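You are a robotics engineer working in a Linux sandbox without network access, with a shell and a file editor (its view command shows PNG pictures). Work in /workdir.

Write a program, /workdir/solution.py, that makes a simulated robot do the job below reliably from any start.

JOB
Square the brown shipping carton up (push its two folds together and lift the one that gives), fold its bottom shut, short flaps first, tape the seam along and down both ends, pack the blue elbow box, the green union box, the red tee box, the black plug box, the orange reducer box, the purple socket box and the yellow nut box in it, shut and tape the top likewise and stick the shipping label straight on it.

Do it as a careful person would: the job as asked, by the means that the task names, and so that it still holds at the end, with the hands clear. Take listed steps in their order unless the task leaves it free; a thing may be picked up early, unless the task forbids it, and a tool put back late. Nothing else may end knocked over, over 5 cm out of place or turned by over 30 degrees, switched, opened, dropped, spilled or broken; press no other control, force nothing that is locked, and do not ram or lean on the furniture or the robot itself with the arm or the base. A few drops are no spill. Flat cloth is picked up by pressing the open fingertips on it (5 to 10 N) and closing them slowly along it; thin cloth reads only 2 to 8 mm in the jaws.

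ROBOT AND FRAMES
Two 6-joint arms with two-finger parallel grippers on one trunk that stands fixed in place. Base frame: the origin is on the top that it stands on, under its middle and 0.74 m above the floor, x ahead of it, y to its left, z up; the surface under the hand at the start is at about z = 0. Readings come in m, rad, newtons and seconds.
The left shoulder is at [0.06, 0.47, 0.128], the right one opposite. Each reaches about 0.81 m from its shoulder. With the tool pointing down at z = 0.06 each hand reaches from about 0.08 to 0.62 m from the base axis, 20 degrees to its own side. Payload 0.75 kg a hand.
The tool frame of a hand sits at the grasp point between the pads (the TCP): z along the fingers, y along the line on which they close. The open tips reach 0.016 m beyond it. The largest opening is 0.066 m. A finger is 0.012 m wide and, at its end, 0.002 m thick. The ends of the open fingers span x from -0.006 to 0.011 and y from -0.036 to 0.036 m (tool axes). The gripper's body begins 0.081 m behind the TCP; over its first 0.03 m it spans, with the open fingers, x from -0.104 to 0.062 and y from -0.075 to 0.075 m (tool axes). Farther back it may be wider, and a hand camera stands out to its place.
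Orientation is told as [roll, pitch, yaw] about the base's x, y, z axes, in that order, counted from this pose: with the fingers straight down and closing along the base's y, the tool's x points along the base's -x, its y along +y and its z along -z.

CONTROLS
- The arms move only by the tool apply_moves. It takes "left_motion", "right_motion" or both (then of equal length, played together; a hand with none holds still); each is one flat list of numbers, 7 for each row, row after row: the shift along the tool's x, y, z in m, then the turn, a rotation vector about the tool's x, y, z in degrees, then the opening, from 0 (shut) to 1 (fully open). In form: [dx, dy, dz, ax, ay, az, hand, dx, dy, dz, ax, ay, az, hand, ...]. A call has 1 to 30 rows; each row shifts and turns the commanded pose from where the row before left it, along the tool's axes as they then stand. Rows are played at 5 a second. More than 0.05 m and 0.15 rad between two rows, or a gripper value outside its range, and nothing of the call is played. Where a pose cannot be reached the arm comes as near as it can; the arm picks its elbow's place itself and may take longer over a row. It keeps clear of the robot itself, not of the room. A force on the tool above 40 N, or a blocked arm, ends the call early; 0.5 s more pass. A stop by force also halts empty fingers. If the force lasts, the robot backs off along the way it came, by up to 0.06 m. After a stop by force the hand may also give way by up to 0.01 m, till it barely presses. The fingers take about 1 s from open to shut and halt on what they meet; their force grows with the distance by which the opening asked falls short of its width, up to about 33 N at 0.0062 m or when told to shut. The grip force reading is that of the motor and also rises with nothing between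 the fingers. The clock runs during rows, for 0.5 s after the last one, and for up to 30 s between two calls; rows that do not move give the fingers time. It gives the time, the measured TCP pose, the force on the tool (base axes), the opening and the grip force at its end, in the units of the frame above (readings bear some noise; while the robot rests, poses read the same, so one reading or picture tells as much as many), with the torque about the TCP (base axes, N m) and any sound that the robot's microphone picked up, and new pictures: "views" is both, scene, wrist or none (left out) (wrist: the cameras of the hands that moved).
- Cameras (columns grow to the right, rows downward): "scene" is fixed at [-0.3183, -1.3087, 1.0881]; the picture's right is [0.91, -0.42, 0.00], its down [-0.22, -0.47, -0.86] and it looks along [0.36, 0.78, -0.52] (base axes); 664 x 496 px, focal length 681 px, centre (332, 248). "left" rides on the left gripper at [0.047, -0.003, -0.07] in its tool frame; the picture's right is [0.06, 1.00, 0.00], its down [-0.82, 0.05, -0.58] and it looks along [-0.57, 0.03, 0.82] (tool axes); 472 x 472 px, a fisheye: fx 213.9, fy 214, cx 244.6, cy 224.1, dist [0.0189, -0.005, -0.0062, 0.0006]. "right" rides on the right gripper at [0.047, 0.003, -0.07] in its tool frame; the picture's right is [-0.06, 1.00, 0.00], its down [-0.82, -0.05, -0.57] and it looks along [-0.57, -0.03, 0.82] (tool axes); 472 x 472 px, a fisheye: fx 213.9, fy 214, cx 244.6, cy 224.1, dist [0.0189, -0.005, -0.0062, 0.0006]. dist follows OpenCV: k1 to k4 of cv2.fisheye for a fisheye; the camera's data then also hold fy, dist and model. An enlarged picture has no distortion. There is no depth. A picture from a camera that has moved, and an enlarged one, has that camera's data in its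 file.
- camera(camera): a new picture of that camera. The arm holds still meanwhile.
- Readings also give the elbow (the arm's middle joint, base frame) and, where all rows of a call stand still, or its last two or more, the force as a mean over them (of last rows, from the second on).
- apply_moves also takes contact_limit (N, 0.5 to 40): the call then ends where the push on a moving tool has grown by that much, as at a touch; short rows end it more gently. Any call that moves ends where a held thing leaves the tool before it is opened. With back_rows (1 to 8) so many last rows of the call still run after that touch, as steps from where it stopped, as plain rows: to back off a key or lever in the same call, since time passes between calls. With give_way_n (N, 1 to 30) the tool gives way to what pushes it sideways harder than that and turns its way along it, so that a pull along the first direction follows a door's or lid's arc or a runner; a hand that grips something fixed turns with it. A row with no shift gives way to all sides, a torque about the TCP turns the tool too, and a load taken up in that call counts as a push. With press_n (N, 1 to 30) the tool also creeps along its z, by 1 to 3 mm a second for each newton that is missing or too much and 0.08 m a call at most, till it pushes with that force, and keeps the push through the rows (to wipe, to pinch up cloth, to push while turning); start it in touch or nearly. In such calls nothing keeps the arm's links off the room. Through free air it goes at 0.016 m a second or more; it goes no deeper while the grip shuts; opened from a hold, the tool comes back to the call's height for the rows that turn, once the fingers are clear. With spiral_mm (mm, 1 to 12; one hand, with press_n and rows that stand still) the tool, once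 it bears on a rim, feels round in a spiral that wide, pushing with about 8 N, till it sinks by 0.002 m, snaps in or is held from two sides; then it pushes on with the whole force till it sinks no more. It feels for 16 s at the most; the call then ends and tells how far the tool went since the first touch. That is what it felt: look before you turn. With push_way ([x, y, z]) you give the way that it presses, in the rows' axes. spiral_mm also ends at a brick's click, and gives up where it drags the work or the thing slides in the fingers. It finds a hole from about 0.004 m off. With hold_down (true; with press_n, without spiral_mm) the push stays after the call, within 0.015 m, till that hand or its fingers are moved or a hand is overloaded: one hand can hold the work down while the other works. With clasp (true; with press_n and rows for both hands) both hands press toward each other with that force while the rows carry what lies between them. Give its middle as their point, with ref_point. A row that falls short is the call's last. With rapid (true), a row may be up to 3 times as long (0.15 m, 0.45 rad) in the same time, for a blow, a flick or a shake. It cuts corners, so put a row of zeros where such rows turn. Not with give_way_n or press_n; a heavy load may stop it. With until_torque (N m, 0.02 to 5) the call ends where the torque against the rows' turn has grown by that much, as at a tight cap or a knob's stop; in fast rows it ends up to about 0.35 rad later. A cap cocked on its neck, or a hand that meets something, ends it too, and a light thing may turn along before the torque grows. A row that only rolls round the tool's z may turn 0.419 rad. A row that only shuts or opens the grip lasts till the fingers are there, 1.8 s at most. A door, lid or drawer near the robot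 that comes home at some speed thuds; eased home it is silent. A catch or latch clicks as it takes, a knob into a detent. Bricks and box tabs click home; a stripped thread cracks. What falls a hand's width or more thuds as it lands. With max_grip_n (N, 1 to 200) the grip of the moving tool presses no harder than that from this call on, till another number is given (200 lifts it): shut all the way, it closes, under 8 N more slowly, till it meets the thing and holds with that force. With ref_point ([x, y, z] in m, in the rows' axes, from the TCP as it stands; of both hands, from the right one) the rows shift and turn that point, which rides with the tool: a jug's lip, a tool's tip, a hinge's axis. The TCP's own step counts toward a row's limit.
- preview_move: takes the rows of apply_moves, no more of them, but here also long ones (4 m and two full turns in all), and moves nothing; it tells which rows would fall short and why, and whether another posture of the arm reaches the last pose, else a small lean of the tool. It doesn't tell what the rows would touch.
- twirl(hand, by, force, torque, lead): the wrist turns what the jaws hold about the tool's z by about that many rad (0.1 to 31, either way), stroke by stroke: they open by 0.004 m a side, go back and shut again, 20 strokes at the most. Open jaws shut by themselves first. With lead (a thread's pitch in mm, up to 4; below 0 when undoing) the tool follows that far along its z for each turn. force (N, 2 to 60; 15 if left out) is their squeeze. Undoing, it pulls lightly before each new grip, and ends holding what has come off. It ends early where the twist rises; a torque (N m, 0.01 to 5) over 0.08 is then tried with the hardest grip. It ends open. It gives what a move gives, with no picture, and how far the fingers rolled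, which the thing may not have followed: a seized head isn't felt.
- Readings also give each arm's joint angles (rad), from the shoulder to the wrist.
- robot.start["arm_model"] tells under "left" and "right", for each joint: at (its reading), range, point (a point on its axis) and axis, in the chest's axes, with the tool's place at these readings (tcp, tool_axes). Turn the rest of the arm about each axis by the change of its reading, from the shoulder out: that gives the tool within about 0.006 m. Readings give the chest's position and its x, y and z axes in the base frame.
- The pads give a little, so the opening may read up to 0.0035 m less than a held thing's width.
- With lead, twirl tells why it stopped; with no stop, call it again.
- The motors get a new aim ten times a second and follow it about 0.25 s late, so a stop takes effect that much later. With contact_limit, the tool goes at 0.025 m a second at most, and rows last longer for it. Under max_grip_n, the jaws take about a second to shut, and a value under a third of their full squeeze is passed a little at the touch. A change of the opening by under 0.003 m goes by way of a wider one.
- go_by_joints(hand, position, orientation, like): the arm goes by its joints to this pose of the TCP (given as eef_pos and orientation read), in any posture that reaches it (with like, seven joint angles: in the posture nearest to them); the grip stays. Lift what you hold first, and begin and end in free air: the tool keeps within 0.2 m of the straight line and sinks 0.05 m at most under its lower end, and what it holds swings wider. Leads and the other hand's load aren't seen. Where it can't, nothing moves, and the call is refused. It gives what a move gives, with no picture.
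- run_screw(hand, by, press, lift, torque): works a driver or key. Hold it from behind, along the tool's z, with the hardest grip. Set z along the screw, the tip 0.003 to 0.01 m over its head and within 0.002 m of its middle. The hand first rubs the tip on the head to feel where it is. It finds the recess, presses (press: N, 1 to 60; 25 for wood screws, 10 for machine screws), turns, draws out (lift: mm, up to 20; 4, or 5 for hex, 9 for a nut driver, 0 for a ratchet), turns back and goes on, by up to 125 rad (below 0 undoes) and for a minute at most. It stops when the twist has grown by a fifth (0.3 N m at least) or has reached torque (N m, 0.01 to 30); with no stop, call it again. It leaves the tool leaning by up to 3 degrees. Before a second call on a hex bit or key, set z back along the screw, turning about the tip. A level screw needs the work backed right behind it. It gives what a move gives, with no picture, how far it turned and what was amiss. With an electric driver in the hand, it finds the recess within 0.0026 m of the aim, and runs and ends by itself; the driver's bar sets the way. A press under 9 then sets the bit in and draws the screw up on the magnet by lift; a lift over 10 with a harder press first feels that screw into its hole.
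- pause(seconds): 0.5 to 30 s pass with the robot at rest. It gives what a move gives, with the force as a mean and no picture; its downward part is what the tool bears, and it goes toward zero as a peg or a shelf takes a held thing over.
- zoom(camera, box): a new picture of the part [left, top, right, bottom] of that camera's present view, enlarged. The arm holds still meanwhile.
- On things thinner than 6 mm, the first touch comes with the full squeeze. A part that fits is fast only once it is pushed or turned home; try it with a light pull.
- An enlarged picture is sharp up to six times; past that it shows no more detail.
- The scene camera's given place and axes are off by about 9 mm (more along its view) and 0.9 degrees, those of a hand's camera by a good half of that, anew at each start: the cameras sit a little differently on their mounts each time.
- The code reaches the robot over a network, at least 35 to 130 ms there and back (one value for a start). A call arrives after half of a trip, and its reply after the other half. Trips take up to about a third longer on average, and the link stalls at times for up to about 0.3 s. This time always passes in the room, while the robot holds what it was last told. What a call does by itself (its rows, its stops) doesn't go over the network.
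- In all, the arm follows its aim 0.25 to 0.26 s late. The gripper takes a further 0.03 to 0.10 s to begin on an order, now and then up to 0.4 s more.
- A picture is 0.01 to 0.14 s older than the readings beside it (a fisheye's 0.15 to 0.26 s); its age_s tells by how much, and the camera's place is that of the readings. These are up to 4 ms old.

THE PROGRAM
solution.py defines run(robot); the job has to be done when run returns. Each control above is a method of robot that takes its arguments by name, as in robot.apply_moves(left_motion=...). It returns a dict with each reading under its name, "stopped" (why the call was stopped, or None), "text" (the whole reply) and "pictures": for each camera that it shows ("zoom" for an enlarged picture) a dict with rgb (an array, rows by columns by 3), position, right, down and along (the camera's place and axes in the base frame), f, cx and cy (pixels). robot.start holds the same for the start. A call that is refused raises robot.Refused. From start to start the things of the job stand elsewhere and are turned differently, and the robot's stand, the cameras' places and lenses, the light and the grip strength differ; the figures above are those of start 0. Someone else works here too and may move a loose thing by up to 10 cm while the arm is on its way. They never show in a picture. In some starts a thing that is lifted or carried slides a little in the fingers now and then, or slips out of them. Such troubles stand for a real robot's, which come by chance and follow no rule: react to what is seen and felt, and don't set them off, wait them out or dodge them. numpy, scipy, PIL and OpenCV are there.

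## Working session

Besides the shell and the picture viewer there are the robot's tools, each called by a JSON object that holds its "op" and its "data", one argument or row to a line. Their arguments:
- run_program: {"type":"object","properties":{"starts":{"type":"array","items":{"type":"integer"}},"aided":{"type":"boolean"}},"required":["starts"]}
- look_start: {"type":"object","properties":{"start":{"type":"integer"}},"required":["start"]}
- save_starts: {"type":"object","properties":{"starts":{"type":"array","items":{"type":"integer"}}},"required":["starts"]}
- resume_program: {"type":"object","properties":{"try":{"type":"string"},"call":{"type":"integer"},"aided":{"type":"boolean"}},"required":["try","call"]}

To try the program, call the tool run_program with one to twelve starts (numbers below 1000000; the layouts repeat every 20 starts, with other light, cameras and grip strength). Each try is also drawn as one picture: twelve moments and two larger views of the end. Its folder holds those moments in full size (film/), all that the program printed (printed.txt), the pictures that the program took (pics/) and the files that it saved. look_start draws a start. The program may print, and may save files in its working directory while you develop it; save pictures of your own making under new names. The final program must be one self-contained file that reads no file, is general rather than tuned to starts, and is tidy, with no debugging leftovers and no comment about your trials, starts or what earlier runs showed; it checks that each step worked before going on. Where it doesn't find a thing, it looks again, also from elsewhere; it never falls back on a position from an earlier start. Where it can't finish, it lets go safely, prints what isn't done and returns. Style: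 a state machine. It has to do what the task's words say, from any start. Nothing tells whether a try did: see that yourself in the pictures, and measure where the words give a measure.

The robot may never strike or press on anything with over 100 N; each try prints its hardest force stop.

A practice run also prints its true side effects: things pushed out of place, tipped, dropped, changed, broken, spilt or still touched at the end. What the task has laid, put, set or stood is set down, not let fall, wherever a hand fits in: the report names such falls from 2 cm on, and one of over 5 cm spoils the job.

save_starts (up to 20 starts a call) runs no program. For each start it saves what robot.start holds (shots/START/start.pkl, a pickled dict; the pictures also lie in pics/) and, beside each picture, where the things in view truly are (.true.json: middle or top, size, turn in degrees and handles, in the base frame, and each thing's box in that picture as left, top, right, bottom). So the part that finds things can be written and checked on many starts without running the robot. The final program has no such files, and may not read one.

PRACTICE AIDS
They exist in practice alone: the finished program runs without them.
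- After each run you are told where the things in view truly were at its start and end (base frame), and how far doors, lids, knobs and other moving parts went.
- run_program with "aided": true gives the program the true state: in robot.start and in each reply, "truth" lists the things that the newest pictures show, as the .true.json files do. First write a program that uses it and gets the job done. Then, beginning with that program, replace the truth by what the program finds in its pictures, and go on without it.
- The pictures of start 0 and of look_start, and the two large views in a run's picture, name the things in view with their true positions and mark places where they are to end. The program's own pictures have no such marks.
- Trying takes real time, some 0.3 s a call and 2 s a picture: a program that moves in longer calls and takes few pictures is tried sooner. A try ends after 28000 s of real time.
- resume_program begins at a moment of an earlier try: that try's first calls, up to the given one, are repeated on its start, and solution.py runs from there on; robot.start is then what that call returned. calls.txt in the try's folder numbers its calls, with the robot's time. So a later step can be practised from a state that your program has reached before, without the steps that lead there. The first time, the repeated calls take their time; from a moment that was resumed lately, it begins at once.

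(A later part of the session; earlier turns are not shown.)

```bash
cd /workdir && cat src/n_turning.py src/y_job.py
```

```text
# ---------------------------------------------------------------- moving the carton between both hands

CARTON_PARTS = [("carton", part) for part in range(12)]
WORK_PLACE, TURNING_PLACE = np.array([0.33, -0.025, -52]), np.array([0.31, -0.04, 0.23])
CLASP_BELOW = 0.011


class Turning(Taping):
    def clasping(self, hand, flip, slant, steep, way, goal):
        """The open fingertips press on both end walls and carry the carton to a place, rolling it over on the way."""
        state = self.belief["carton"]
        first, azimuth = state[:3] - CLASP_BELOW * Z * (-1 if self.upright() else 1), state[3] / DEG
        last = np.r_[goal[:2], ON_BOTTOM + CLASP_BELOW if way else first[2]]
        squeeze = (0.01 if way else 0.006) - 0.0015 * min(2, self.failures[self.task()])

        def at(middle, azimuth, pitch=steep, roll=0.0, gap=-squeeze):
            site = Site(np.r_[middle, azimuth * DEG], hand)
            R = rot(heading(azimuth) * slant * DEG) @ site.axes(0, pitch, roll * SIDE[hand] + 180 * flip)
            return tip_pose(site.point(-END - CARD / 2 - gap - 0.006 * np.sin(pitch * DEG), 0, 0), R, FULL_OPENING)

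        def toward(low, azimuth, t, share, roll):
            return at(low + t * (TURNING_PLACE - low), azimuth + t * (-85 - azimuth), share * steep, roll)

        swing, turned = ((0, 1), (0.3, 1), (0.6, 1), (1, 0.9), (1, 0.45)), 180 * way
        if way:
            carry = ([toward(first + 0.09 * Z, azimuth, t, share, 0) for t, share in swing]
                     + [at(TURNING_PLACE, -85, 0, way * roll) for roll in range(0, 181, 20)]
                     + [toward(last + 0.075 * Z, goal[2], t, share, turned) for t, share in swing[::-1]])
        else:
            carry = [at(first + t * (last - first) + 0.014 * Z, azimuth + t * wrap(goal[2] - azimuth, 360)) for t in (0, 0.5, 1)]
        return {"hover": [at(first + 0.05 * Z, azimuth, gap=0.035)], "meet": [at(first, azimuth, gap=0.02)],
                "squeeze": [at(first, azimuth)], "carry": carry, "down": [at(last - (0.004 if way else 0.001) * Z, goal[2], roll=turned)],
                "leave": [at(last, goal[2], roll=turned, gap=0.018), at(last + 0.07 * Z, goal[2], roll=turned, gap=0.035)]}

    @staticmethod
    def clasps(way, goal):
        return dict.fromkeys(HANDS, [(abs(slant) / 200 + (steep - 44) / 25, flip, slant, steep, way, goal) for flip in (0, 1)
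                                     for slant in (0, 20, -20, 35, -35, 50, -50) for steep in (44, 52)])

    def carry_carton(self, goal, ways):
        """Bring the carton to a place: rolled over by one of the ways (1, -1), or as it is (0)."""
        belief = self.belief
        ignore = CARTON_PARTS + self.packed
        variants = self.easiest(self.clasping, [self.clasps(way, goal) for way in ways], ignore)
        script = self.prepare("carton", self.clasping, variants, ignore)
        script.run("meet", step=0.016, slack=0.012)
        script.run("squeeze", step=0.008)
        before = belief["carton"].copy()
        after = standing_carton(goal, True, skew=np.pi - before[SKEW])
        if ways == (0,):
            after[2], after[4:] = before[2], before[4:]
        belief.set("carton", after, np.r_[carton_noise(0.008, 4, 1.5, [1.5] * 4, 0.2, 0.001), np.full(4, 0.01)])
        self.eyes.doubts = [before]
        for name in set(self.packed) & set(belief.things()):
            p, R = belief.pose(name)
            moved = turn(2, after[3] - before[3])
            belief.set(name, as_state(after[:3] + moved @ (p - before[:3]), moved @ R), JUST_FOUND)
        script.run("carry", step=0.016)
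        script.run("down", "leave", step=0.012)
        self.inspect("carton")

    def upright(self):
        return bool(self.belief["carton"][2] < (ON_BOTTOM + ON_FLAPS) / 2)

    def ease(self, job, place, upright):
        """The planner's score for packing, folding or taping with the carton at a place; -1 if it cannot be done there."""
        belief = self.belief
        with belief.supposing():
            if job == "pack":
                belief["carton"][:] = standing_carton(place, upright, SPLAYED)
                return self.ease_of_packing() + 0.25
            if job == "fold":
                steps = [(self.creasing, self.CREASES, (0, 0), SHORT_FLAPS), (self.straddling, self.STRADDLES, (0, CREASED), UPPER_FLAPS)]
            else:
                steps = [(self.stroking, self.STROKES, (SPRUNG_BACK, TUCKED), UPPER_FLAPS)]
                belief["gun"][:], belief.holder["gun"] = GUN_HELD, "right"
            scores = []
            for maker, variants, folds, flaps in steps:
                belief["carton"][:] = standing_carton(place, upright, *folds)
                scores.append(self.score(maker, variants, [*flaps, *BOXES], ["carton"]))
            return min(scores)

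    def ease_of_carrying(self, place, ways):
        """The planner's score for carrying the carton to a place by one of the ways; with none, for taking it up there."""
        with self.belief.supposing():
            if not ways:
                self.belief["carton"][:] = standing_carton(place, False)
            ignore = CARTON_PARTS + (self.packed if ways else list(BOXES))
            return max(self.score(self.clasping, self.clasps(way, place), ignore) for way in ways or (0,))

    def choose_place(self, jobs, upright, ways=(), wanted=0.75):
        """Find where the carton stands free and suits the first of the jobs, and the others too if possible."""
        obstacles = self.obstacles() + self.belief.solids([n for n in BOXES if ways and n not in self.packed])
        outline = np.vstack([rim(2 * END, 2 * HALF, z) for z in (0.01, 0.06)]
                            + [rim(2 * END, 2 * HALF + 2 * FLAP - 0.02, 0.11)] * upright)
        ranked = []
        for place in map(np.array, itertools.product(np.arange(0.29, 0.38, 0.02), np.arange(-0.06, 0.11, 0.02), range(-74, -33, 4))):
            gap = gaps_to(placed(outline, place), obstacles).min()
            if gap > 0.01:
                ranked.append((0.1 * norm((place - WORK_PLACE) / [0.04, 0.05, 10]) + 25 * max(0, 0.03 - gap), place))
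        best = np.inf, None
        for cost, place in sorted(ranked, key=lambda r: r[0])[:200]:
            for weight, job in zip((3, 1, 1.5), jobs):
                if cost < best[0]:
                    cost += weight * max(0, wanted - self.ease(job, place, upright))
            if cost < best[0]:
                carrying = self.ease_of_carrying(place, ways)
                cost += 12 if carrying == -1 else 2 * max(0, 0.4 - carrying)
            best = min(best, (cost, place), key=lambda r: r[0])
        if best[0] > 12:
            raise Trouble("there is no room to work on the carton")
        return best[1]

    def suit_carton_to(self, *jobs):
        """Shift the carton if the first of the jobs is hard to do where it stands, or has proved so."""
        place, upright = place_of(self.belief["carton"]), self.upright()
        ease = self.ease(jobs[0], place, upright)
        if ease < 0.35 or self.cramped:
            goal = self.choose_place(jobs[:1] if self.cramped else jobs, upright, (0,), 0.95 if self.cramped else 0.75)
            if self.cramped or self.ease(jobs[0], goal, upright) > ease + 0.15:
                self.cramped = False
                self.carry_carton(goal, (0,))

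    def suit_lying_carton(self):
        """Shift the opened carton if the left hand cannot well stand it up from where it lies."""
        state = self.belief["carton"]
        best = self.ease_of_standing_up(state) + 0.15, None
        if best[0] > 0.4:
            return
        obstacles, outline = self.obstacles() + self.belief.solids(BOXES), rim(LENGTH + 0.02, FLAT_DEPTH, 0.03)
        for place in map(np.array, itertools.product((0.27, 0.3, 0.33), (0.1, 0.13, 0.16, 0.19), (-100, -90, -80))):
            if gaps_to(placed(outline, place), obstacles).min() > 0.012:
                ease = self.ease_of_standing_up(lying_carton(place, place[2] * DEG, state[SKEW]))
                if ease > best[0]:
                    best = max(best, (min(ease, self.ease_of_carrying(place, (0,)) + 0.3), place), key=lambda r: r[0])
        if best[1] is not None:
            self.carry_carton(best[1], (0,))


# ---------------------------------------------------------------- the job

class Job(Labelling):
    """A state machine: each state does one step, checks it, and names the next state."""

    TRIES = 5
    ROUNDS = collections.defaultdict(lambda: 8, fold=16, recover=60)

    def __init__(self, robot):
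        super().__init__(robot)
        self.state = self.resumed = "survey"
        self.failures, self.rounds = collections.Counter(), collections.Counter()
        self.side, self.taped, self.dropped = "bottom", set(), set()
        self.packed, self.goal_place = self.eyes.stowed, WORK_PLACE
        self.gun_home = self.gun_left_at = None
        self.cramped = False
        self.open_steps = ["square the carton", "fold the bottom", "tape the bottom", "pack the boxes",
                           "fold the top", "tape the top", "stick the label on straight and flat"]

    def tick_off(self, step):
        if step in self.open_steps:
            self.open_steps.remove(step)

    def do_survey(self):
        self.survey()
        return "make_room"

    def do_make_room(self):
        self.goal_place = self.choose_place(("fold", "tape"), False)
        self.make_room()
        return "square"

    def do_square(self):
        if self.belief["carton"][SKEW] < SQUARE_ENOUGH * DEG:
            self.square()
        return "stand_up"

    def do_stand_up(self):
        if abs(self.belief["carton"][4]) > 10 * DEG:
            self.suit_lying_carton()
            self.stand_up()
        self.tick_off("square the carton")
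        return "fold"

    def do_fold(self):
        if self.folded():
            self.tick_off(f"fold the {self.side}")
            self.suit_carton_to("tape")
            return "take_gun"
        self.suit_carton_to("fold", "tape")
        self.fold_next()
        return "fold"

    def do_take_gun(self):
        self.pick_gun()
        return "tape"

    def do_tape(self):
        if "gun" not in self.belief.holder:
            return "take_gun"
        self.tape()
        self.taped.add(self.side)
        return "return_gun"

    def do_return_gun(self):
        if "gun" not in self.belief.holder:
            self.pick_gun()
        self.put_gun_back()
        if not self.gun_is_home() and self.rounds[self.task()] < 3:
            return "return_gun"
        return "check_tape" if self.side in self.taped else "fold"

    def do_check_tape(self):
        if self.tape_holds():
            self.tick_off(f"tape the {self.side}")
        elif self.failures[self.task()] < 2:
            self.taped.discard(self.side)
            self.eyes.sealed = False
            raise Trouble("the tape has gaps", then="fold")
        return "turn_over" if self.side == "bottom" else "take_label"

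    def do_turn_over(self):
        if not self.upright():
            self.goal_place = self.choose_place(("fold", "tape", "pack"), True, (1, -1))
            self.carry_carton(self.goal_place, (1, -1))
            return "turn_over"
        self.side, self.eyes.sealed = "top", False
        self.eyes.floors = (0, CARTON_FLOOR, CARTON_FLOOR + BOX_SIZE[2])
        return "splay"

    def do_splay(self):
        self.suit_carton_to("fold", "tape", "pack")
        self.bend_long(-85, SPLAYED, hold=10)
        if self.folds()[0].max() > -30:
            raise Trouble("the long flaps do not stay open")
        self.rest("right")
        return "pack"

    def do_pack(self):
        name = next((name for name in BOXES if name not in self.packed), None)
        if name is None:
            self.tick_off("pack the boxes")
            self.belief.absent.update(BOXES)
            return "fold"
        if not self.in_carton(name):
            self.pack_box(name)
        if self.in_carton(name):
            self.packed.append(name)
        return "pack"

    def do_reopen(self):
        """The left hand has found no way into the carton: see to its flaps and its place anew."""
        if self.belief.held_by("left"):
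            self.park_box(self.belief.held_by("left"), self.carton_plots())
        self.expect_flaps(SPLAYED, SPLAYED, 0, doubt=10)
        self.inspect("carton")
        self.suit_carton_to("pack", "fold")
        return "splay"

    def do_take_label(self):
        self.pick_label()
        return "stick_label"

    def do_stick_label(self):
        if "label" in self.belief.holder:
            self.stick_label()
        return "smooth_label"

    def do_smooth_label(self):
        if "label" in self.eyes.unsure:
            self.inspect("label")
        self.smooth_label()
        askew, lifted = self.label_faults()
        if lifted > 0.005 and self.rounds[self.task()] < 3:
            return "smooth_label"
        if askew < 8 and lifted < 0.008:
            self.tick_off("stick the label on straight and flat")
        return "finish"

    def do_finish(self):
        self.rest(*HANDS)
        return "done"

    def do_recover(self):
        """Get the hands clear after trouble, and doubt what they may have pushed."""
        if "carton" in self.belief:
            self.belief.loosen("carton", carton_noise(0.005, 3))
            self.eyes.unsure.add("carton")
        for h in HANDS:
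            if not self.belief.held_by(h) and self.arms.width(h) > self.arms.opening[h] + 0.0015:
                self.arms.grip(**{h: min(FULL_OPENING, self.arms.width(h) + 0.015)})
        for h in HANDS:
            if Room(self.arms, h).gaps(self.arms.posture(h))[0] < 0.02:
                self.withdraw(h)
        return self.resumed

    def do_give_up(self):
        """Lay down what the hands hold, and take them away."""
        for hand in HANDS:
            with contextlib.suppress(Trouble, self.robot.Refused):
                if self.belief.held_by(hand) == "gun":
                    self.put_gun_back()
                elif self.belief.held_by(hand) in BOXES:
                    self.park_box(self.belief.held_by(hand), self.carton_plots())
            with contextlib.suppress(Trouble, self.robot.Refused):
                if self.belief.held_by(hand):
                    self.lay_down(self.belief.held_by(hand), hand)
        for hand in HANDS:
            with contextlib.suppress(Trouble, self.robot.Refused):
                self.rest(hand)
        return "done"

    def task(self):
        return self.state, self.side, len(self.packed)

    def lose(self, name):
        """A thing has fallen; it may lie anywhere, any way up."""
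        self.belief.let_go(name, JUST_FOUND)
        self.belief[name][2] = min(self.belief[name][2], 0.03)
        self.dropped.add(name)
        self.eyes.unsure.add(name)
        self.eyes.tumbled.add(name)

    def after(self, trouble):
        """The state that follows trouble."""
        print(f"{self.state}: {trouble}")
        if isinstance(trouble, Slipped):
            self.lose(trouble.name)
        if self.state == "recover":
            return self.resumed
        self.cramped = isinstance(trouble, NoWay) and self.state in ("fold", "splay", "tape")
        self.failures[self.task()] += 1
        if not isinstance(trouble, (NoWay, Slipped)):
            self.arms.shun_postures()
        self.resumed = self.retry_from(trouble) if self.failures[self.task()] < self.TRIES else "give_up"
        return "recover"

    def retry_from(self, trouble):
        no_way = isinstance(trouble, NoWay)
        if self.state == "tape" and "gun" in self.belief.holder:
            return "return_gun"
        if self.state == "square" and no_way and self.belief["carton"][SKEW] < 7 * DEG:
            return "make_room"
        if self.state == "pack" and no_way and self.belief.held_by("left"):
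            return "reopen"
        return getattr(trouble, "then", None) or self.state

    def step(self):
        self.rounds[self.task()] += 1
        if self.rounds[self.task()] > self.ROUNDS[self.state]:
            self.state = "give_up"
        try:
            if "carton" in self.eyes.unsure and self.state not in ("survey", "recover", "return_gun", "give_up"):
                self.inspect("carton", [h for h in HANDS if not self.belief.held_by(h)], self.eyes.doubts)
            following = getattr(self, "do_" + self.state)()
            if self.state != "recover":
                self.arms.shunned.clear()
            self.state = following
        except (Trouble, self.robot.Refused) as trouble:
            self.state = self.after(trouble)

    def run(self):
        while self.state != "done":
            self.step()
        print("Not done: " + ", ".join(self.open_steps) if self.open_steps else "The carton is packed, sealed and labelled.")


def run(robot):
    Job(robot).run()
```

```bash
cd /workdir && cat src/l_flaps.py src/k_squaring.py
```

```text
# ---------------------------------------------------------------- folding the flaps

END, HALF = (LENGTH + CARD) / 2, (WIDTH + CARD) / 2
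OWN_LONG = {"left": BACK, "right": FRONT}
UPPER_FLAPS = [("carton", 4 + flap) for flap in range(4)]
SHORT_FLAPS = [UPPER_FLAPS[RIGHT], UPPER_FLAPS[LEFT]]
CREASED, TUCKED, SPRUNG_BACK, SPLAYED = 55, 86, 53, -47
JAMMED = 0.015  # a short flap that holds a hand back by more has met the walls of a skewed carton


def swung(fold, radius, offset):
    """How far inward and up from its hinge a point lies that is offset toward a folded flap's outer face."""
    s, c = np.sin(fold * DEG), np.cos(fold * DEG)
    return radius * s - offset * c, radius * c + offset * s


def finger_pose(point, which, R, flip, opening):
    """The pose that brings one fingertip to a point: that on the side -y of the axes R (which = 1), or the other (-1)."""
    return tip_pose(point + which * (opening / 2 + 0.0015) * R[:, 1], rolled(R, flip), opening)


class Site:
    """A hand's frame at the standing carton: s runs along the seam, w across it, z up from the carton's middle.

    The right hand's frame is turned half round, so each hand has its own short flap at -s and its own long one at +w.
    """

    def __init__(self, state, hand):
        self.middle, self.R = state[:3].copy(), turn(2, state[3] + (hand == "right") * np.pi)

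    def point(self, s, w, z):
        return self.middle + self.R @ [s, w, z]

    def top(self, s, w, height=0.0):
        """A point over the shut flaps."""
        return self.point(s, w, LONG_HINGE + CARD / 2 + height)

    def axes(self, azimuth, pitch, roll=0.0):
        return self.R @ turn(2, azimuth * DEG) @ turn(1, pitch * DEG) @ turn(0, roll * DEG) @ FINGERS_LEVEL

    def by_short(self, inward, up, w):
        return self.point(inward - END, w, SHORT_HINGE + 0.001 + up)

    def by_long(self, inward, up, s):
        return self.point(s, HALF - inward, LONG_HINGE + up)


class Folding(Squaring):
    def site(self, hand):
        return Site(self.belief["carton"], hand)

    def folds(self):
        """The folds of the upper long and short flaps, in degrees."""
        upper = self.belief["carton"][UPPER:LOWER] / DEG
        return upper[[FRONT, BACK]], upper[[RIGHT, LEFT]]

    def expect_flaps(self, front=None, back=None, short=None, doubt=6, shift=0.005):
        """The flaps are about to be worked on and should end at these folds."""
        self.eyes.doubts = [self.belief["carton"].copy()]
        self.belief.loosen("carton", carton_noise(shift, 500 * shift, 400 * shift))
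        for flap, fold in enumerate((front, short, back, short)):
            if fold is not None:
                self.belief.set("carton", [fold * DEG], [doubt * DEG], first=UPPER + flap)

    def review(self, hands=HANDS):
        """Look at the carton from where the hands have left it, and from farther off if that is not enough."""
        if not self.glance("carton", hands).confirms("carton"):
            self.inspect("carton", hands)

    def creasing(self, hand, flip, azimuth, roll, pitch):
        """The shut fingers fold a short flap flat, turned so that the hand passes between the long flaps."""
        site = self.site(hand)
        R = site.axes(azimuth, pitch, roll + 180 * flip)
        w = -np.clip((90 - self.belief["carton"][SKEW] / DEG) * 0.002, -0.012, 0.012)
        first = self.folds()[1].min()

        def at(fold, offset=0.005, radius=0.055):
            return tip_pose(site.by_short(*swung(fold, radius, offset), w), R, 0.0)

        return {"hover": [at(first, 0.03, 0.085)], "meet": [at(first, 0.02)],
                "fold": [at(fold) for fold in np.linspace(first, 100, 8)], "leave": [at(75), at(50), at(30, 0.025, 0.09)]}

    CREASES = dict.fromkeys(HANDS, [(abs(azimuth) / 60 + abs(abs(roll) - 45) / 150 + abs(pitch - 52) / 60, flip, azimuth, roll, pitch)
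                                    for flip in (0, 1) for azimuth in (0, -10, -18) for roll in (45, -45, 70) for pitch in (52, 45)])

    def crease_short(self):
        """Fold both short flaps down once; that makes them supple and squares the walls."""
        script = self.prepare("carton", self.creasing, self.CREASES, SHORT_FLAPS)
        self.expect_flaps(short=CREASED)
        script.run("meet", step=0.01, slack=0.02)
        script.press("fold", JAMMED)
        self.arms.pause(8)
        script.run("leave", step=0.018)
        self.review()

    def bending(self, hand, flip, azimuth, pitch, goal):
        site = self.site(hand)
        R = site.axes(azimuth, pitch, 180 * flip)
        first = self.belief["carton"][UPPER + OWN_LONG[hand]] / DEG
        way = 1 if goal > self.folds()[0].mean() else -1
        s = -0.03 * ramp(max(first, goal), 10, 40)
        beside = min(HALF, swung(first, FLAP, 0)[0] - 0.025 * way)
        rest = goal - way * min(45, 0.5 * abs(goal) + 22)

        def at(fold, radius=0.057):
            return tip_pose(site.by_long(*swung(fold, radius, 0.004 * way), s), R, 0.0)

        def level(inward, up):
            return tip_pose(site.by_long(inward, up, s), R, 0.0)

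        return {"hover": [level(beside, 0.11)], "meet": [level(beside, swung(first, 0.057, 0.004 * way)[1])],
                "bend": [at(fold) for fold in np.linspace(first, goal, 8)],
                "leave": [at((goal + rest) / 2), at(rest), level(swung(rest, FLAP, 0)[0] - 0.012 * way, 0.12)]}

    def bend_long(self, goal, rest, hold=0.5):
        """Push both long flaps, outward or inward, to a fold from which they spring back to rest."""
        variants = [(abs(azimuth + 19) / 100 + abs(pitch - 55) / 60, flip, azimuth, pitch, goal)
                    for flip in (0, 1) for azimuth in (-19, -8, -30) for pitch in (55, 48, 62)]
        script = self.prepare("carton", self.bending, dict.fromkeys(HANDS, variants), UPPER_FLAPS)
        self.expect_flaps(rest, rest, min(CREASED, self.folds()[1].mean()))
        script.run("meet", "bend", step=0.01, slack=0.025)
        self.arms.pause(hold)
        script.run("leave", step=0.016)
        self.review()

    def straddling(self, hand, flip, azimuth, pitch):
        """Long flaps jam on short ones that are not flat. So each hand straddles a long flap and holds a short one down
        with its inner finger; the right hand's outer finger folds the front flap while the left one's braces the carton."""
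        site = self.site(hand)
        leaning = min(0, self.belief["carton"][UPPER + OWN_LONG[hand]])
        roll, opening, radius = (52, FULL_OPENING, 0.052) if hand == "right" else (25, 0.046, 0.06)
        reach = (opening + 0.003) * site.axes(azimuth, pitch, roll)[:, 1] @ site.R
        clear = HALF - max(0.014, reach[1] - 0.016 + FLAP * np.sin(leaning))

        def inner(point):
            return finger_pose(point, 1, site.axes(azimuth, pitch, roll), flip, opening)

        def holding_short(fold, w):
            return inner(site.by_short(*swung(fold, radius, 0.004), w))

        def outer(fold, roll, opening, out=0.003):
            point = site.by_long(*swung(fold, 0.044, out), radius - END + reach[0])
            return finger_pose(point, -1, site.axes(azimuth, pitch, roll), flip, opening)

        hover = inner(site.by_short(-0.01, 0.066, clear))
        stages = {"hover": [hover], "short": [holding_short(fold, clear) for fold in (35, 50, 65, 80, 96)],
                  "brace": [holding_short(96, HALF - 0.008 - reach[1])]}
        if hand == "left":
            return {**stages, "leave": [holding_short(96, clear), holding_short(60, clear), hover]}
        return {**stages, "start": [holding_short(96, HALF - 0.028 - reach[1])],
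                "fold": [outer(*step) for step in ((55, 42, 0.06), (66, 30, 0.054), (78, 5, 0.05), (97, -12, 0.045))],
                "ease": [outer(70, -20, 0.05), outer(45, -20, 0.055)], "leave": [outer(45, -10, 0.055, 0.07)]}

    STRADDLES = dict.fromkeys(HANDS, [(abs(azimuth) / 40 + abs(pitch - 38) / 30, flip, azimuth, pitch)
                                      for flip in (0, 1) for azimuth in (0, -6, 6) for pitch in (38, 43)])

    def shut_front(self):
        script = self.prepare("carton", self.straddling, self.STRADDLES, UPPER_FLAPS)
        self.expect_flaps(short=CREASED, shift=0.007)
        script.run("hover")
        if not script.press("short", JAMMED):
            self.arms.pause(8)
            self.arms.follow(step=0.016, **{h: stages["short"][1::-1] + stages["hover"] for h, stages in script.stages.items()})
            return self.review()
        self.expect_flaps(front=SPRUNG_BACK, back=0, short=TUCKED, shift=0.001)
        script.run("brace", "start", step=0.006, slack=0.025)
        script.run("fold", step=0.01, slack=0.028)
        self.arms.pause(4)
        script.run("ease", "leave", step=0.016)
        self.review()

    def hooking(self, hand, flip, azimuth, pitch):
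        """The left hand braces the carton while the right one presses the front flap down and hooks a finger
        over the front wall. That holds the carton in turn while the left hand folds the back flap."""
        site = self.site(hand)
        first = self.belief["carton"][UPPER + OWN_LONG[hand]] / DEG

        def at(fold, offset=0.004, radius=0.058 if hand == "left" else 0.046, opening=0.064):
            point = site.by_long(*swung(fold, radius, offset), -0.014)
            if hand == "left":
                return finger_pose(point, 0, site.axes(1.5 * azimuth - 43, pitch + 4, 45), flip, 0.0)
            return finger_pose(point, 1, site.axes(azimuth, pitch, -26), flip, opening)

        pressing = [at(fold) for fold in np.linspace(first, 101, 8)]
        leave = [at(70), at(45), at(35, 0.05)]
        if hand == "left":
            return {"hover": [at(0, 0.035, 0.06)], "meet": [at(0, 0.016, 0), at(0, 0.003, -0.004)], "hook": [],
                    "rise": [at(0, 0.014, 0), at(first, 0.014)], "fold": pressing, "leave": pressing[-1:] + leave}
        return {"hover": [at(first, 0.06)], "meet": [at(first, 0.025), at(first, 0.015)],
                "hook": pressing + [at(101, opening=0.052)] * 2, "leave": [at(101)] + leave}

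    def shut_back(self):
        script = self.prepare("carton", self.hooking, self.STRADDLES, UPPER_FLAPS)
        self.expect_flaps(front=SPRUNG_BACK, back=SPRUNG_BACK, short=TUCKED, shift=0.007)
        script.run("meet", "hook", "rise", "fold", step=0.01, slack=0.028)
        self.arms.pause(20)
        script.run("leave", step=0.016)
        self.review()

    def folded(self):
        """Whether the upper flaps lie shut as far as they will without tape."""
        long, short = self.folds()
        return short.min() > 70 and long.min() > 42

    def fold_next(self):
        """Do whatever the upper flaps need next."""
        (front, back), short = self.folds()
        if short.min() > 70 and front > 30:
            self.shut_back()
        elif max(front, back) > 4:
            self.bend_long(-22, -4)
        elif min(front, back) < -15:
            self.bend_long(20 if min(front, back) < -25 else 12, -5)
        elif short.min() < 35:
            self.crease_short()
        else:
            self.shut_front()


# ---------------------------------------------------------------- squaring the carton up

FLAT_LENGTH, FLAT_DEPTH = LENGTH + WIDTH, 2 * ON_FLAPS
RAISED, OVERFOLD, SQUARE_ENOUGH = 80, 55, 75
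POP_FORCE, WRIST_YIELD, SLIDING_LAG = 23.0, 0.45, 0.008


def placed(points, place):
    """Points of the carton's frame, for a place (x, y, azimuth in degrees)."""
    return points @ turn(2, place[2] * DEG).T + [place[0], place[1], 0]


def place_of(state):
    return np.array([state[0], state[1], state[3] / DEG])


def standing_carton(place, upright, long=0, short=0, skew=np.pi / 2):
    """The state of the carton on its shut bottom, or else bottom up on its straight top flaps."""
    return np.r_[place[:2], ON_BOTTOM if upright else ON_FLAPS, place[2] * DEG, 0, 0, skew,
                 np.array([long, short] * 2 + [90 * upright] * 4) * DEG]


def carton_noise(shift=0.0, yaw=0.0, skew=0.0, upper=(0, 0, 0, 0), tilt=0.0, lift=0.0):
    return np.r_[shift, shift, lift, np.array([yaw, tilt, tilt, skew, *upper]) * DEG]


class Squaring(Carrying):
    def obstacles(self):
        return self.belief.solids([n for n in ("feeder", "leaflet", "gun") if n in self.belief
                                   and n not in self.belief.holder]) + FIXTURES

    def work_plots(self):
        return [plot(np.r_[self.goal_place[:2], 0], (self.goal_place[2] + turned) * DEG, 0.36, 0.2) for turned in (0, 45, 90, 135)]

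    def flat_plots(self, place):
        """The bench that is needed for sliding the flat carton to a place and for the left hand beside it."""
        start = place_of(self.belief["carton"])
        stops = [start + t * (place - start) for t in (0.25, 0.6, 1)]
        plots = [plot(np.r_[stop[:2], 0], stop[2] * DEG, FLAT_LENGTH + 0.012, FLAT_DEPTH + 0.012) for stop in stops]
        return plots + [plot(placed(-(FLAT_LENGTH / 2 + 0.06) * X, place), place[2] * DEG, 0.13, 0.05)]

    def flat_place(self):
        """Where the flat carton is best opened: near where it lies, with room for both hands at its folds."""
        belief, obstacles = self.belief, self.obstacles()
        start, outline = place_of(belief["carton"]), rim(FLAT_LENGTH, FLAT_DEPTH, 0.008)
        boxes = np.array([belief.pose(name)[0] for name in BOXES])
        now = gaps_to(placed(outline, start), obstacles).min()
        ranked = []
        for place in [start, *map(np.array, itertools.product((0.27, 0.3, 0.33), np.arange(0, 0.25, 0.02), range(-110, -69, 10)))]:
            gaps = [gaps_to(placed(outline, start + t * (place - start)), obstacles).min() for t in (0.2, 0.5, 1)]
            beside = gaps_to(placed(np.array([[FLAT_LENGTH / 2 + 0.08, 0, 0.05]]), place), obstacles)[0]
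            if min(gaps) > min(now, 0.008) - 0.002 and gaps[2] > 0.012 and beside > 0.03:
                moved = norm((place - start) / [0.2, 0.2, 50])
                ranked.append((moved + 0.5 * (moved > 0) + 0.25 * (gaps_to(boxes, self.flat_plots(place)) < 0.03).sum(), place))
        best = None
        for cost, place in sorted(ranked, key=lambda r: r[0])[:120]:
            if best is not None and cost > best[0]:
                break
            flat = lying_carton(place, place[2] * DEG, FOLDED_FLAT)
            opened = lying_carton(placed(-WIDTH / 2 * X, place), place[2] * DEG, 85 * DEG)
            score = self.score(lambda h, *v: self.squaring(h, *v, flat), self.FLIPS, ("carton", *BOXES))
            if score < 0:
                continue
            cost += 2.5 * (max(0, 0.75 - score) + np.clip(0.6 - self.ease_of_standing_up(opened), 0, 0.5))
            if best is None or cost < best[0]:
                best = cost, place
        if best is None:
            raise Trouble("there is no room to open the carton")
        return best[1]

    def sliding(self, hand, lean, roll, goal):
        start = place_of(self.belief["carton"])

        def at(t, z):
            place = start + t * (goal - start)
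            R = turn(2, place[2] * DEG) @ turn(1, -lean * SIDE[hand] * DEG) @ turn(2, roll * DEG) @ FINGERS_DOWN
            return tip_pose(placed(np.array([-0.105 * SIDE[hand], 0, z]), place), R, 0.03)

        top, beyond = 2 * CARD + 0.001, 1 + SLIDING_LAG / max(0.005, norm((goal - start) * [1, 1, 0.105 * DEG]))
        return {"hover": [at(0, 0.08)], "down": [at(0, 0.03), at(0, top)],
                "slide": [at(t, top) for t in (0.5, beyond, 1)], "leave": [at(1, 0.08)]}

    def slide_flat(self, goal):
        """Drag the flat carton with both hands' fingertips pressed on it."""
        arms = self.arms
        variants = [(abs(lean - 15) / 100, lean, roll, goal) for lean in (15, 0, 25) for roll in (0, 180, 90, -90)]
        script = self.prepare("carton", self.sliding, dict.fromkeys(HANDS, variants))
        script.run("down")
        self.bear_down(HANDS, 0.0035)
        sunk = {h: arms.pose(h).p[2] - script.stages[h]["down"][-1].p[2] for h in HANDS}
        state = self.belief["carton"]
        way = norm(goal[:2] - state[:2])
        self.belief.loosen("carton", carton_noise(0.005 + 0.1 * way, 3))
        state[[0, 1, 3]] = goal * [1, 1, DEG]
        arms.follow(step=0.01, **{h: [pose._replace(p=pose.p + sunk[h] * Z) for pose in script.stages[h]["slide"]] for h in HANDS})
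        script.run("leave", step=0.025)
        self.inspect("carton")

    def make_room(self):
        """Carry boxes aside and slide the flat carton to where both of its folds can be reached."""
        for slides_left in (3, 2, 1, 0):
            goal = self.flat_place()
            self.clear_boxes(self.flat_plots(goal) + self.work_plots())
            if not slides_left or norm((place_of(self.belief["carton"]) - goal) / [0.01, 0.008, 4]) < 1:
                return
            self.slide_flat(goal)

    FLIPS = dict.fromkeys(HANDS, [(0, False), (0, True)])

    def squaring(self, hand, flip, state=None, height=0.008, push=0.012, bench=0.0):
        """The left fingertips stand as a stop at one fold; the right ones push the other fold and lift it."""
        state = self.belief["carton"] if state is None else state
        u = heading(state[3] / DEG)
        left_fold = state[:3] * FLAT - (LENGTH + WIDTH * np.cos(state[SKEW])) / 2 * u + bench * Z
        pivot = left_fold + (LENGTH - 0.007) * u
        R = rolled(frame(heading(state[3] / DEG + 90 - 90 * SIDE[hand], 55), -u), flip)

        def at(origin, along, z):
            return tip_pose(origin + along * u + z * Z, R, 0.0)

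        def arc(radius, angles):
            return [at(pivot, radius * np.cos(a * DEG), radius * np.sin(a * DEG)) for a in angles]

        if hand == "left":
            over = arc(LENGTH + 0.001, 180 - np.linspace(0, OVERFOLD, 9))
            return {"hover": [at(left_fold, -0.012, 0.07)], "down": [at(left_fold, -0.008, 0.02), at(left_fold, -0.008, 0.0)],
                    "over": over[1:-1], "farther": over[-1:], "back": over[-2::-1], "leave": [at(left_fold, -0.035, 0.07), at(left_fold, -0.03, 0.15)]}
        fold = pivot + WIDTH * np.cos(state[SKEW]) * u
        upright = arc(0.143, [RAISED])[0]
        pressed = height + WRIST_YIELD * push
        return {"hover": [at(fold, 0.025, 0.07)], "down": [at(fold, 0.025, 0.02), at(fold, 0.025, 0.0)],
                "meet": [at(fold, 0.025, height + 0.003), at(fold, 0.025, height), at(fold, 0.001, height)],
                "push": [at(fold, -push, pressed)],
                "lift": [at(fold, -push - d, pressed + z) for d, z in ((0.001, 0.012), (0.003, 0.028), (0.006, 0.04))],
                "undo": [at(fold, -0.002, height + 0.01), at(fold, 0.007, height + 0.002), at(fold, 0.025, height + 0.002)],
                "raise": arc(0.143, (30, 45, 60, 70)), "brace": [upright], "over": [], "farther": [], "back": [],
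                "away": [upright._replace(p=upright.p + 0.05 * u)],
                "leave": [upright._replace(p=upright.p + 0.06 * u + 0.04 * Z)]}

    def expect_lying(self, left_fold, skew, doubt):
        """The carton lies on its front wall, opened to about this angle."""
        belief = self.belief
        yaw = belief["carton"][3]

        def state(angle):
            return lying_carton(left_fold + (LENGTH + WIDTH * np.cos(angle * DEG)) / 2 * heading(yaw / DEG), yaw, angle * DEG)

        belief.set("carton", state(skew), np.r_[carton_noise(0.004, 2, 0.5, [0.5] * 4, 0.3, 0.001), np.full(4, 0.01)])
        belief.stretch("carton", (state(skew + doubt) - state(skew - doubt)) / 2)
        return state

    def pop(self, variants, bench, left_fold):
        """Push the folds together and lift the right one, with the fingertips at one height after another."""
        flat = self.belief["carton"].copy()
        for height in (0.008, 0.0062, 0.0097, 0.0045):
            push = 0.012
            for stages in (("meet", "push"), ("push",), ("push",)):
                script = self.script(lambda h, flip: self.squaring(h, flip, flat, height, push, bench[h]), variants)
                script.run(*stages, step=0.005)
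                lacking = POP_FORCE - self.arms.reply["right_contact_force"] @ heading(flat[3] / DEG)
                if lacking < 2 or push >= 0.028:
                    break
                push = min(0.028, push + lacking / 1000)
            script.run("lift", step=0.005)
            lying = self.expect_lying(left_fold, 18, 5)
            self.glance("carton", ["right"], guesses=[lying(2), lying(9), lying(28)])
            if self.belief["carton"][SKEW] > 7 * DEG:
                return script
            script.run("undo", step=0.008)
            self.expect_lying(left_fold, 2, 1)
        raise Trouble("the fold did not give")

    def square(self):
        """Push the folds together, lift the one that gives, and bend the walls past square so that they stay."""
        arms, belief = self.arms, self.belief
        script = self.prepare("carton", self.squaring, self.FLIPS)
        script.run("down")
        self.bear_down(HANDS, 0.002)
        bench = {h: (arms.pose(h).p + arms.pose(h).R @ TIP_AT + arms.held_back(h))[2] for h in HANDS}
        left_fold = (arms.pose("left").p + arms.pose("left").R @ TIP_AT) * FLAT
        if belief["carton"][SKEW] < 7 * DEG:
            script = self.pop(script.variants, bench, left_fold)
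        self.expect_lying(left_fold, RAISED, 10)
        script.run("raise", step=0.01)
        for hold in (0.5, 30, 0.5):
            script.run("brace", "over")
            if norm(arms.held_back("left")) < 0.015:
                script.run("farther", step=0.005, must=False)
            arms.pause(hold)
            script.run("back", "away")
            if hold > 1:
                lying = self.expect_lying(left_fold, RAISED, 6)
                match = self.glance("carton", HANDS, guesses=[lying(65)])
                if match.confirms("carton") and belief["carton"][SKEW] > 81 * DEG:
                    break
        script.run("leave", step=0.025)
        lying = self.expect_lying(left_fold, RAISED, 6)
        self.inspect("carton", guesses=[lying(angle) for angle in (2, 30, 50, 65)])
        if belief["carton"][SKEW] < SQUARE_ENOUGH * DEG:
            raise Trouble("the carton did not stay square")

    PINCHES = {"left": [(abs(slant - 45) / 60, flip, slant) for flip in (False, True) for slant in (45, 55, 35, 65, 72)]}

    def standing_up(self, hand, flip, slant, state=None):
        """Pinch the uppermost of the near flaps and swing the carton up onto its far flaps."""
        state = self.belief["carton"] if state is None else state
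        goal, skew = self.goal_place, state[SKEW]
        grip = np.array([WIDTH / 2 * np.cos(skew) - 0.025, WIDTH / 2 * np.sin(skew) + CARD / 2, LONG_HINGE + 0.044])
        foot = np.array([0, -state[2], -ON_FLAPS])
        first = state[:3] + attitude(state) @ foot
        last = placed(foot * FLAT, goal)

        def at(t, lift, opening, back=0.0):
            R = turn(2, state[3] + t * wrap(goal[2] * DEG - state[3])) @ turn(0, (1 - t) * np.pi / 2)
            dip = 8 * DEG * max(0, 1 - 3 * t)
            fingers = np.array([np.cos(slant * DEG), -np.sin(dip), -np.sin(slant * DEG)])
            tool_R = R @ rolled(frame(fingers, Y), flip)
            return Pose(first + t * (last - first) + lift * Z + R @ (grip - foot) - back * tool_R[:, 2], tool_R, opening)

        return {"hover": [at(0, 0, 0.05, 0.085)], "in": [at(0, 0, 0.05)],
                "swing": [at(t, 0.02, 0.0) for t in np.arange(1, 10) / 9], "down": [at(1, -0.001, 0.0)],
                "open": [at(1, 0, 0.045)] * 2, "leave": [at(1, 0.03, 0.045, 0.07)]}

    def ease_of_standing_up(self, state):
        return self.score(lambda hand, *variant: self.standing_up(hand, *variant, state), self.PINCHES, ("carton", *BOXES))

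    def stand_up(self):
        arms, belief = self.arms, self.belief
        self.rest("right")
        script = self.prepare("carton", self.standing_up, self.PINCHES, ignore=[("carton", i) for i in range(12)])
        script.run("in", step=0.02, slack=0.008)
        arms.grip(left=0.0)
        if not 0.001 < arms.width("left") < 0.007:
            arms.grip(left=0.05)
            raise Trouble("the flap was missed")
        lying = belief["carton"].copy()
        standing = standing_carton(self.goal_place, False, skew=lying[SKEW])
        belief.set("carton", standing, np.r_[carton_noise(0.008, 5, 4, [2] * 4, 0.3, 0.001), np.full(4, 0.02)])
        self.eyes.doubts = [lying]
        script.run("swing", step=0.02)
        script.run("down", "open", "leave", step=0.015)
        self.inspect("carton")
        if abs(belief["carton"][4]) > 10 * DEG:
            raise Trouble("the carton does not stand")
```

```bash
cd /workdir && cat src/g_eyes.py && cat dev/ed.py dev/head.py
```

```text
# ---------------------------------------------------------------- finding and following the things

UNMOVED = np.array([0.0003, 0.0003, 0, 0.2 * DEG, 0, 0])
JUST_FOUND = np.array([0.007, 0.007, 0.0004, 7 * DEG, 0.002, 0.002])
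IN_PADS = np.array([0.005, 0.0007, 0.005, 0.6 * DEG, 0.6 * DEG, 4 * DEG])
FOLDED_FLAT, FLAT_LEVEL = 2 * DEG, 0.0066
BOX_STANCES = ((BOX_SIZE[2] / 2, 0, 0), (BOX_SIZE[1] / 2, 90 * DEG, 0), (BOX_SIZE[0] / 2, 0, 89.5 * DEG))


def lying_carton(middle, yaw, skew):
    """The state of the carton on its front wall, with the flaps straight."""
    level = CARD + WIDTH / 2 * np.sin(skew)
    return np.r_[middle[:2], level, yaw, 90 * DEG, 0, skew, np.zeros(8)]


def framed_prints(view, height):
    """Middle and direction of the white patches in a black frame that, at this height, are the size of a box's print."""
    found, white = [], view.rgb.min(axis=2)
    for level in (0.45, 0.7):
        _, patches, stats, _ = cv2.connectedComponentsWithStats((white > level).astype(np.uint8), connectivity=4)
        for k in np.flatnonzero((stats[:, cv2.CC_STAT_AREA] > 50) & (stats[:, cv2.CC_STAT_AREA] < 20000)):
            patch = (patches == k).astype(np.uint8)
            rays = view.rays(cv2.convexHull(cv2.findNonZero(patch))[:, 0])
            if rays[:, 2].max() < -0.3 and view.p[2] > height:
                corners = view.p + rays * (height - view.p[2]) / rays[:, 2:]
                middle, size, angle = cv2.minAreaRect(corners[:, :2].astype(np.float32))
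                surround = view.rgb[cv2.dilate(patch, np.ones((5, 5), np.uint8)) > patch]
                if (0.038 < max(size) < 0.066 and 0.015 < min(size) < 0.032 and np.ptp(surround, axis=1).mean() < 0.14
                        and all(norm(middle - other) > 0.006 for other, _ in found)):
                    found.append((np.array(middle), (angle + 90 * (size[0] < size[1])) * DEG))
    return found


class Eyes:
    """Takes pictures and keeps the estimate in step with them."""

    def __init__(self, robot, arms):
        self.robot, self.arms, self.belief = robot, arms, arms.belief
        self.white, self.whole = {}, {}
        self.tumbled, self.unsure, self.doubts = set(), set(), []
        self.stowed, self.floors, self.sealed = [], (0,), False

    def view(self, camera, picture):
        if camera != "scene" and picture.get("model") == "fisheye":
            self.arms.settle(camera, picture)
        balls = np.vstack([self.arms.balls(h)[:ARM_BALLS - 1 if h == camera else LOAD.start] for h in HANDS])
        view = View(picture, camera, self.belief, balls, self.white.get(camera))
        self.white[camera] = view.white
        self.whole.setdefault(camera, view)
        return view

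    def look(self, camera):
        return self.view(camera, self.robot.camera(camera=camera)["pictures"][camera])

    def close_up(self, point, radius, camera="scene"):
        """An enlarged picture of a ball of space."""
        whole = self.whole[camera]
        whole.place()
        half = np.minimum(whole.focal[0] * radius / norm(point - whole.p), whole.size[1] / 2) * whole.size / whole.size[1]
        centre = np.clip(whole.pixels(np.asarray(point, float)), half, whole.size - half)
        box = np.round(np.r_[centre - half, centre + half]).astype(int).tolist()
        return self.view(camera, self.robot.zoom(camera=camera, box=box)["pictures"]["zoom"])

    def study(self, views, fingers=False, guesses=()):
        """Refine the whole estimate. What is not where it should be is searched for in the same pictures."""
        belief = self.belief
        names = [n for n in belief.things() if n in THINGS or fingers and n.split()[0] in [v.camera for v in views]]
        for name in names:
            if name in THINGS and name != "leaflet":
                belief.loosen(name, UNMOVED)
        before = belief.snapshot()
        match = fit_edges(views, names)
        lost = [n for n in names if match.denies(n) or n == "carton" and (guesses or match.flaws(n))
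                or n == "gun" and {0, 1} & set(match.flaws(n))]
        lost = [n for n in lost if n in THINGS and n not in self.stowed]
        maybe_reversed = match.doubts("black") and "black" not in (*lost, *self.stowed, *belief.holder)
        if lost or maybe_reversed:
            belief.restore(before)
            if maybe_reversed:
                self.seek("black", views)
            for name in lost:
                if not (self.seek_carton(views, guesses) if name == "carton" else self.seek(name, views)):
                    names.remove(name)
                    self.unsure.add(name)
            match = fit_edges(views, names) if names else Match()
        self.unsure -= {name for name in names if match.confirms(name)}
        if match.confirms("carton"):
            self.doubts = []
        return match

    def trial(self, name, state, spread, views, alone=False):
        """How well a thing's outline can be fitted from one starting state; the estimate stays as it is."""
        belief = self.belief
        with belief.supposing():
            if alone:
                belief.cov[:] = 0
            belief.set(name, state, spread)
            match = fit_edges(views, [name], rounds=3)
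            fitted = belief[name].copy()
        for view in views:
            view.place()
        seen, matched = match.tally(name)
        unmistakable = name != "black" or match.confirms(name, 1, least=7) or matched > 0.8 * (match.name == name).sum() > 15
        return Trial(matched - 0.8 * (seen - matched), match.confirms(name) and unmistakable, fitted)

    def over_carton(self, point):
        p, R = self.belief.pose("carton")
        return (np.abs((point - p) @ R)[:2] < (LENGTH / 2, WIDTH / 2)).all()

    def glimpses(self, name, view):
        """Whether a box's colour shows where the box should be; the black one has its print instead."""
        p, R = self.belief.pose(name)
        top = p + np.abs(R[2]) @ BOX_SIZE / 2 * Z
        if name == "black":
            return any(norm(middle - p[:2]) < 0.025 for middle, _ in framed_prints(view, top[2]))
        grid = np.linspace(-0.035, 0.035, 25)
        pixels = view.pixels(top + np.array([[(x, y, 0) for x in grid] for y in grid]))
        return likeness(view.sample(pixels), name).mean() > 0.1

    def guesses(self, name, colours):
        """States in which a thing would explain a patch of its colour."""
        if name in BOXES:
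            stances = BOX_STANCES if name in self.tumbled else BOX_STANCES[:1]
            return [[(*p[:2], floor + z, yaw, roll, pitch) for z, roll, pitch in stances for yaw in np.arange(4) * np.pi / 4]
                    for floor in self.floors for p, area in colours.patches(name, floor + 0.022)
                    if 0.0005 < area < 0.007 and self.may_lie(name, p) and (floor == 0 or self.over_carton(p))]
        if name == "carton":
            return [[lying_carton(p, yaw * DEG, FOLDED_FLAT) for yaw in (-120, -90, -60)]
                    for p, area in colours.patches("card", FLAT_LEVEL) if area > 0.008]
        if name == "feeder":
            return [[(*p[:2], FEEDER_SIZE[2] / 2, yaw * DEG, 0, 0) for yaw in (-130, -90, -50)]
                    for p, area in colours.patches("slate", 0.04) if 0.002 < area < 0.03]
        if name == "gun":
            turns = itertools.product(range(0, 360, 40), (0, 180)) if name in self.tumbled else [(-35, 0), (0, 0), (35, 0)]
            states = [np.array([0, 0, GUN_WIDTH / 2, yaw * DEG, roll * DEG, 0]) for yaw, roll in turns]
            return [[state + np.r_[(p - attitude(state) @ ROLL) * FLAT, 0, 0, 0] for state in states]
                    for p, area in colours.patches("tape", 0.035) if 0.002 < area < 0.016]
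        if name == "leaflet":
            return [[(x, y, 0, 0, 0, 30 * DEG) for x in (0.46, 0.54)] for y in (-0.03, 0.04, 0.11)]
        return []

    def by_print(self, view):
        """States in which the black box would explain a white patch; it has no colour to be found by."""
        states = []
        for top in np.add(self.floors, BOX_SIZE[2]):
            for middle, yaw in framed_prints(view, top):
                states += [np.r_[np.r_[middle, top] - turn(2, a) @ PRINT_AT, a, 0, 0] for a in (yaw, yaw + np.pi)]
        if "black" in self.belief:
            states += [self.belief["black"] + a * np.eye(6)[3] for a in (0, np.pi)]
        return [state for state in states if self.may_lie("black", state[:3])]

    def may_lie(self, name, p):
        """A box lies on the bench, in the carton or on a box in it, and not where another one is."""
        others = [p - self.belief.pose(n)[0] for n in BOXES if n != name and n in self.belief and n not in self.unsure]
        borne = p[2] < 0.05 or self.over_carton(p) and any(norm(away[:2]) < 0.04 for away in others)
        return borne and p[1] > -0.2 and all(norm(away) > 0.03 for away in others)

    def seek(self, name, views):
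        """Search each picture for a thing that rests on the bench. Tells whether it was found."""
        belief = self.belief
        if name in belief.holder:
            return self.seek_held(name, views)
        if name not in THINGS:
            return False
        reach = {"carton": 0.09, "feeder": 0.05, "leaflet": 0.045}.get(name, 0.02)
        swing = (8 if name == "leaflet" else 22) * DEG
        spread = np.r_[JUST_FOUND, 0.002, np.full(8, 0.004)] if name == "carton" else JUST_FOUND
        anywhere = name not in belief or name in self.unsure or name in self.tumbled
        trials = []
        for view in views:
            colours = ColourMap(view, name)
            groups = [group for group in self.guesses(name, colours) if anywhere or norm(group[0][:2] - belief[name][:2]) < 0.18]
            found = [best_by_colour([colours], group, reach, swing) for group in groups[:8]]
            turns = range(0, 360 if name == "black" else 180 if name in BOXES else 1, 45)
            starts = [state + turned * DEG * np.eye(len(state))[3]
                      for state, support, _ in sorted(found, key=lambda f: -f[1] * f[2])[:2]
                      if support > (0.1 if name == "leaflet" else 0.35) for turned in turns]
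            if name == "black":
                starts += [state for state in self.by_print(view) if anywhere or norm(state[:2] - belief[name][:2]) < 0.18]
            trials += [(self.trial(name, state, spread, [view], alone=True), view) for state in starts]
        trials = [(trial, view) for trial, view in trials if trial.good]
        if trials:
            best, view = max(trials, key=lambda pair: pair[0].score)
            belief.set(name, best.state, spread)
            belief.tie(name, view.p, view.twists())
        return bool(trials)

    def seek_held(self, name, views):
        """A held thing can pivot about the line between the pads, and slide across it."""
        p, R = self.belief[name][:3].copy(), attitude(self.belief[name])
        for slides in ([0 * Z], [0.012 * Z, 0.024 * Z, 0.014 * X, -0.014 * X, 0.018 * (Z + X), 0.018 * (Z - X)]):
            starts = [as_state(pivot @ p + slide, pivot @ R) for slide in slides for pivot in turn(1, np.arange(-56, 41, 8) * DEG)]
            best = max((self.trial(name, state, IN_PADS, views) for state in starts), key=lambda t: t.score)
            if best.good:
                self.belief.set(name, best.state, IN_PADS)
                return True
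        return False

    def seek_carton(self, views, guesses):
        """Search round the carton's expected state and some others, then for the flaps that do not fit."""
        belief = self.belief
        spread = np.maximum(belief.spread("carton"), np.r_[0.008, 0.008, 0, 4 * DEG, np.zeros(11)])
        starts = [belief["carton"].copy(), *guesses, *self.doubts]
        trials = [self.trial("carton", state, spread, views) for state in starts]
        if not max(trials, key=lambda t: t.score).good:
            maps = [ColourMap(view, "carton") for view in views]
            moved = [best_by_colour(maps, [state], 0.09, 25 * DEG)[0] for state in starts]
            trials += [self.trial("carton", state, spread, views) for state in moved]
        best = max(trials, key=lambda t: t.score)
        before = belief.snapshot()
        belief.set("carton", best.state, spread)
        if belief["carton"][SKEW] > 45 * DEG and abs(belief["carton"][4]) < 20 * DEG and not self.sealed:
            for flap in (FRONT, BACK, RIGHT, LEFT):
                self.seek_flap(views, flap)
            best = self.trial("carton", belief["carton"].copy(), belief.spread("carton"), views)
        if not best.good:
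            belief.restore(before)
        return best.good

    def seek_flap(self, views, flap):
        """Try an upper flap at every angle, and take the best if it is clearly better than the expected one."""
        state = self.belief["carton"]

        def support(angle):
            state[UPPER + flap], total = angle, 0.0
            for view in views:
                outline = Outline(view, ["carton"], only=4 + flap)
                if len(outline.point):
                    offsets, strength, hidden = outline.search(8)
                    near = np.abs(offsets) < 1 + 0.003 * view.focal[0] / outline.dist[:, None]
                    met = ((strength > 0.15) & near).any(axis=1)
                    total += met.sum() - 0.7 * (~met & ~hidden & ~outline.alike).sum()
            return total

        expected = state[UPPER + flap]
        angles = np.r_[expected, np.arange(-70, 96, 5) * DEG]
        scores = np.array([support(angle) for angle in angles])
        state[UPPER + flap] = expected
        if scores.max() > max(scores[0], 0) + 8:
            self.belief.set("carton", [angles[scores.argmax()]], [4 * DEG], first=UPPER + flap)


Trial = collections.namedtuple("Trial", "score good state")


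def sub(f,a,b,n=1):
    f='/workdir/'+(f if '/' in f else 'src/'+f+'.py'); s=open(f).read(); assert a in s,(f,a[:60]); open(f,'w').write(s.replace(a,b,n))
import sys,os,glob,json,pickle
os.environ['OPENBLAS_NUM_THREADS']='1'
for _f in sorted(glob.glob('/workdir/src/[a-z]_*.py')): exec(compile(open(_f).read(),_f,'exec'))
def replay(run,n):
    """belief, views, truth of a saved look"""
    bd,vs,a,k,(tum,uns,dou,sto,flo),truth=pickle.load(open(f'/workdir/runs/{run}/looks/{n:03d}.pkl','rb'))
    b=Belief(); b.__dict__.update(bd); views=[View(unpack(p),c,b,balls,w) for c,p,balls,w in vs]
    e=Eyes.__new__(Eyes); e.belief=b; e.sealed=False; e.tumbled,e.unsure,e.doubts,e.stowed,e.floors=tum,uns,dou,sto,flo; return e,views,truth,k
def looks(run): return sorted(int(os.path.basename(f)[:3]) for f in glob.glob(f'/workdir/runs/{run}/looks/*.pkl'))
def sheet(ims,cols,path='/workdir/tmp/m1.png'):
    h=max(i.shape[0] for i in ims); w=max(i.shape[1] for i in ims); out=np.zeros((h*((len(ims)+cols-1)//cols),w*cols,3),'u1')
    for k,i in enumerate(ims): out[k//cols*h:k//cols*h+i.shape[0],k%cols*w:k%cols*w+i.shape[1]]=i
    cv2.imwrite(path,out[...,::-1])
def crop(v,P,r=0.07,n=160,text=''):
    u=v.pixels(np.array(P,float)); s=v.focal[0]*r/norm(P-v.p); g=np.stack(np.meshgrid(np.linspace(-s,s,n),np.linspace(-s,s,n)),-1)+u
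    im=np.ascontiguousarray(np.clip(v.sample(g)*205,0,255).astype('u1')); cv2.putText(im,text,(2,12),0,0.45,(255,255,0),1); return im
```

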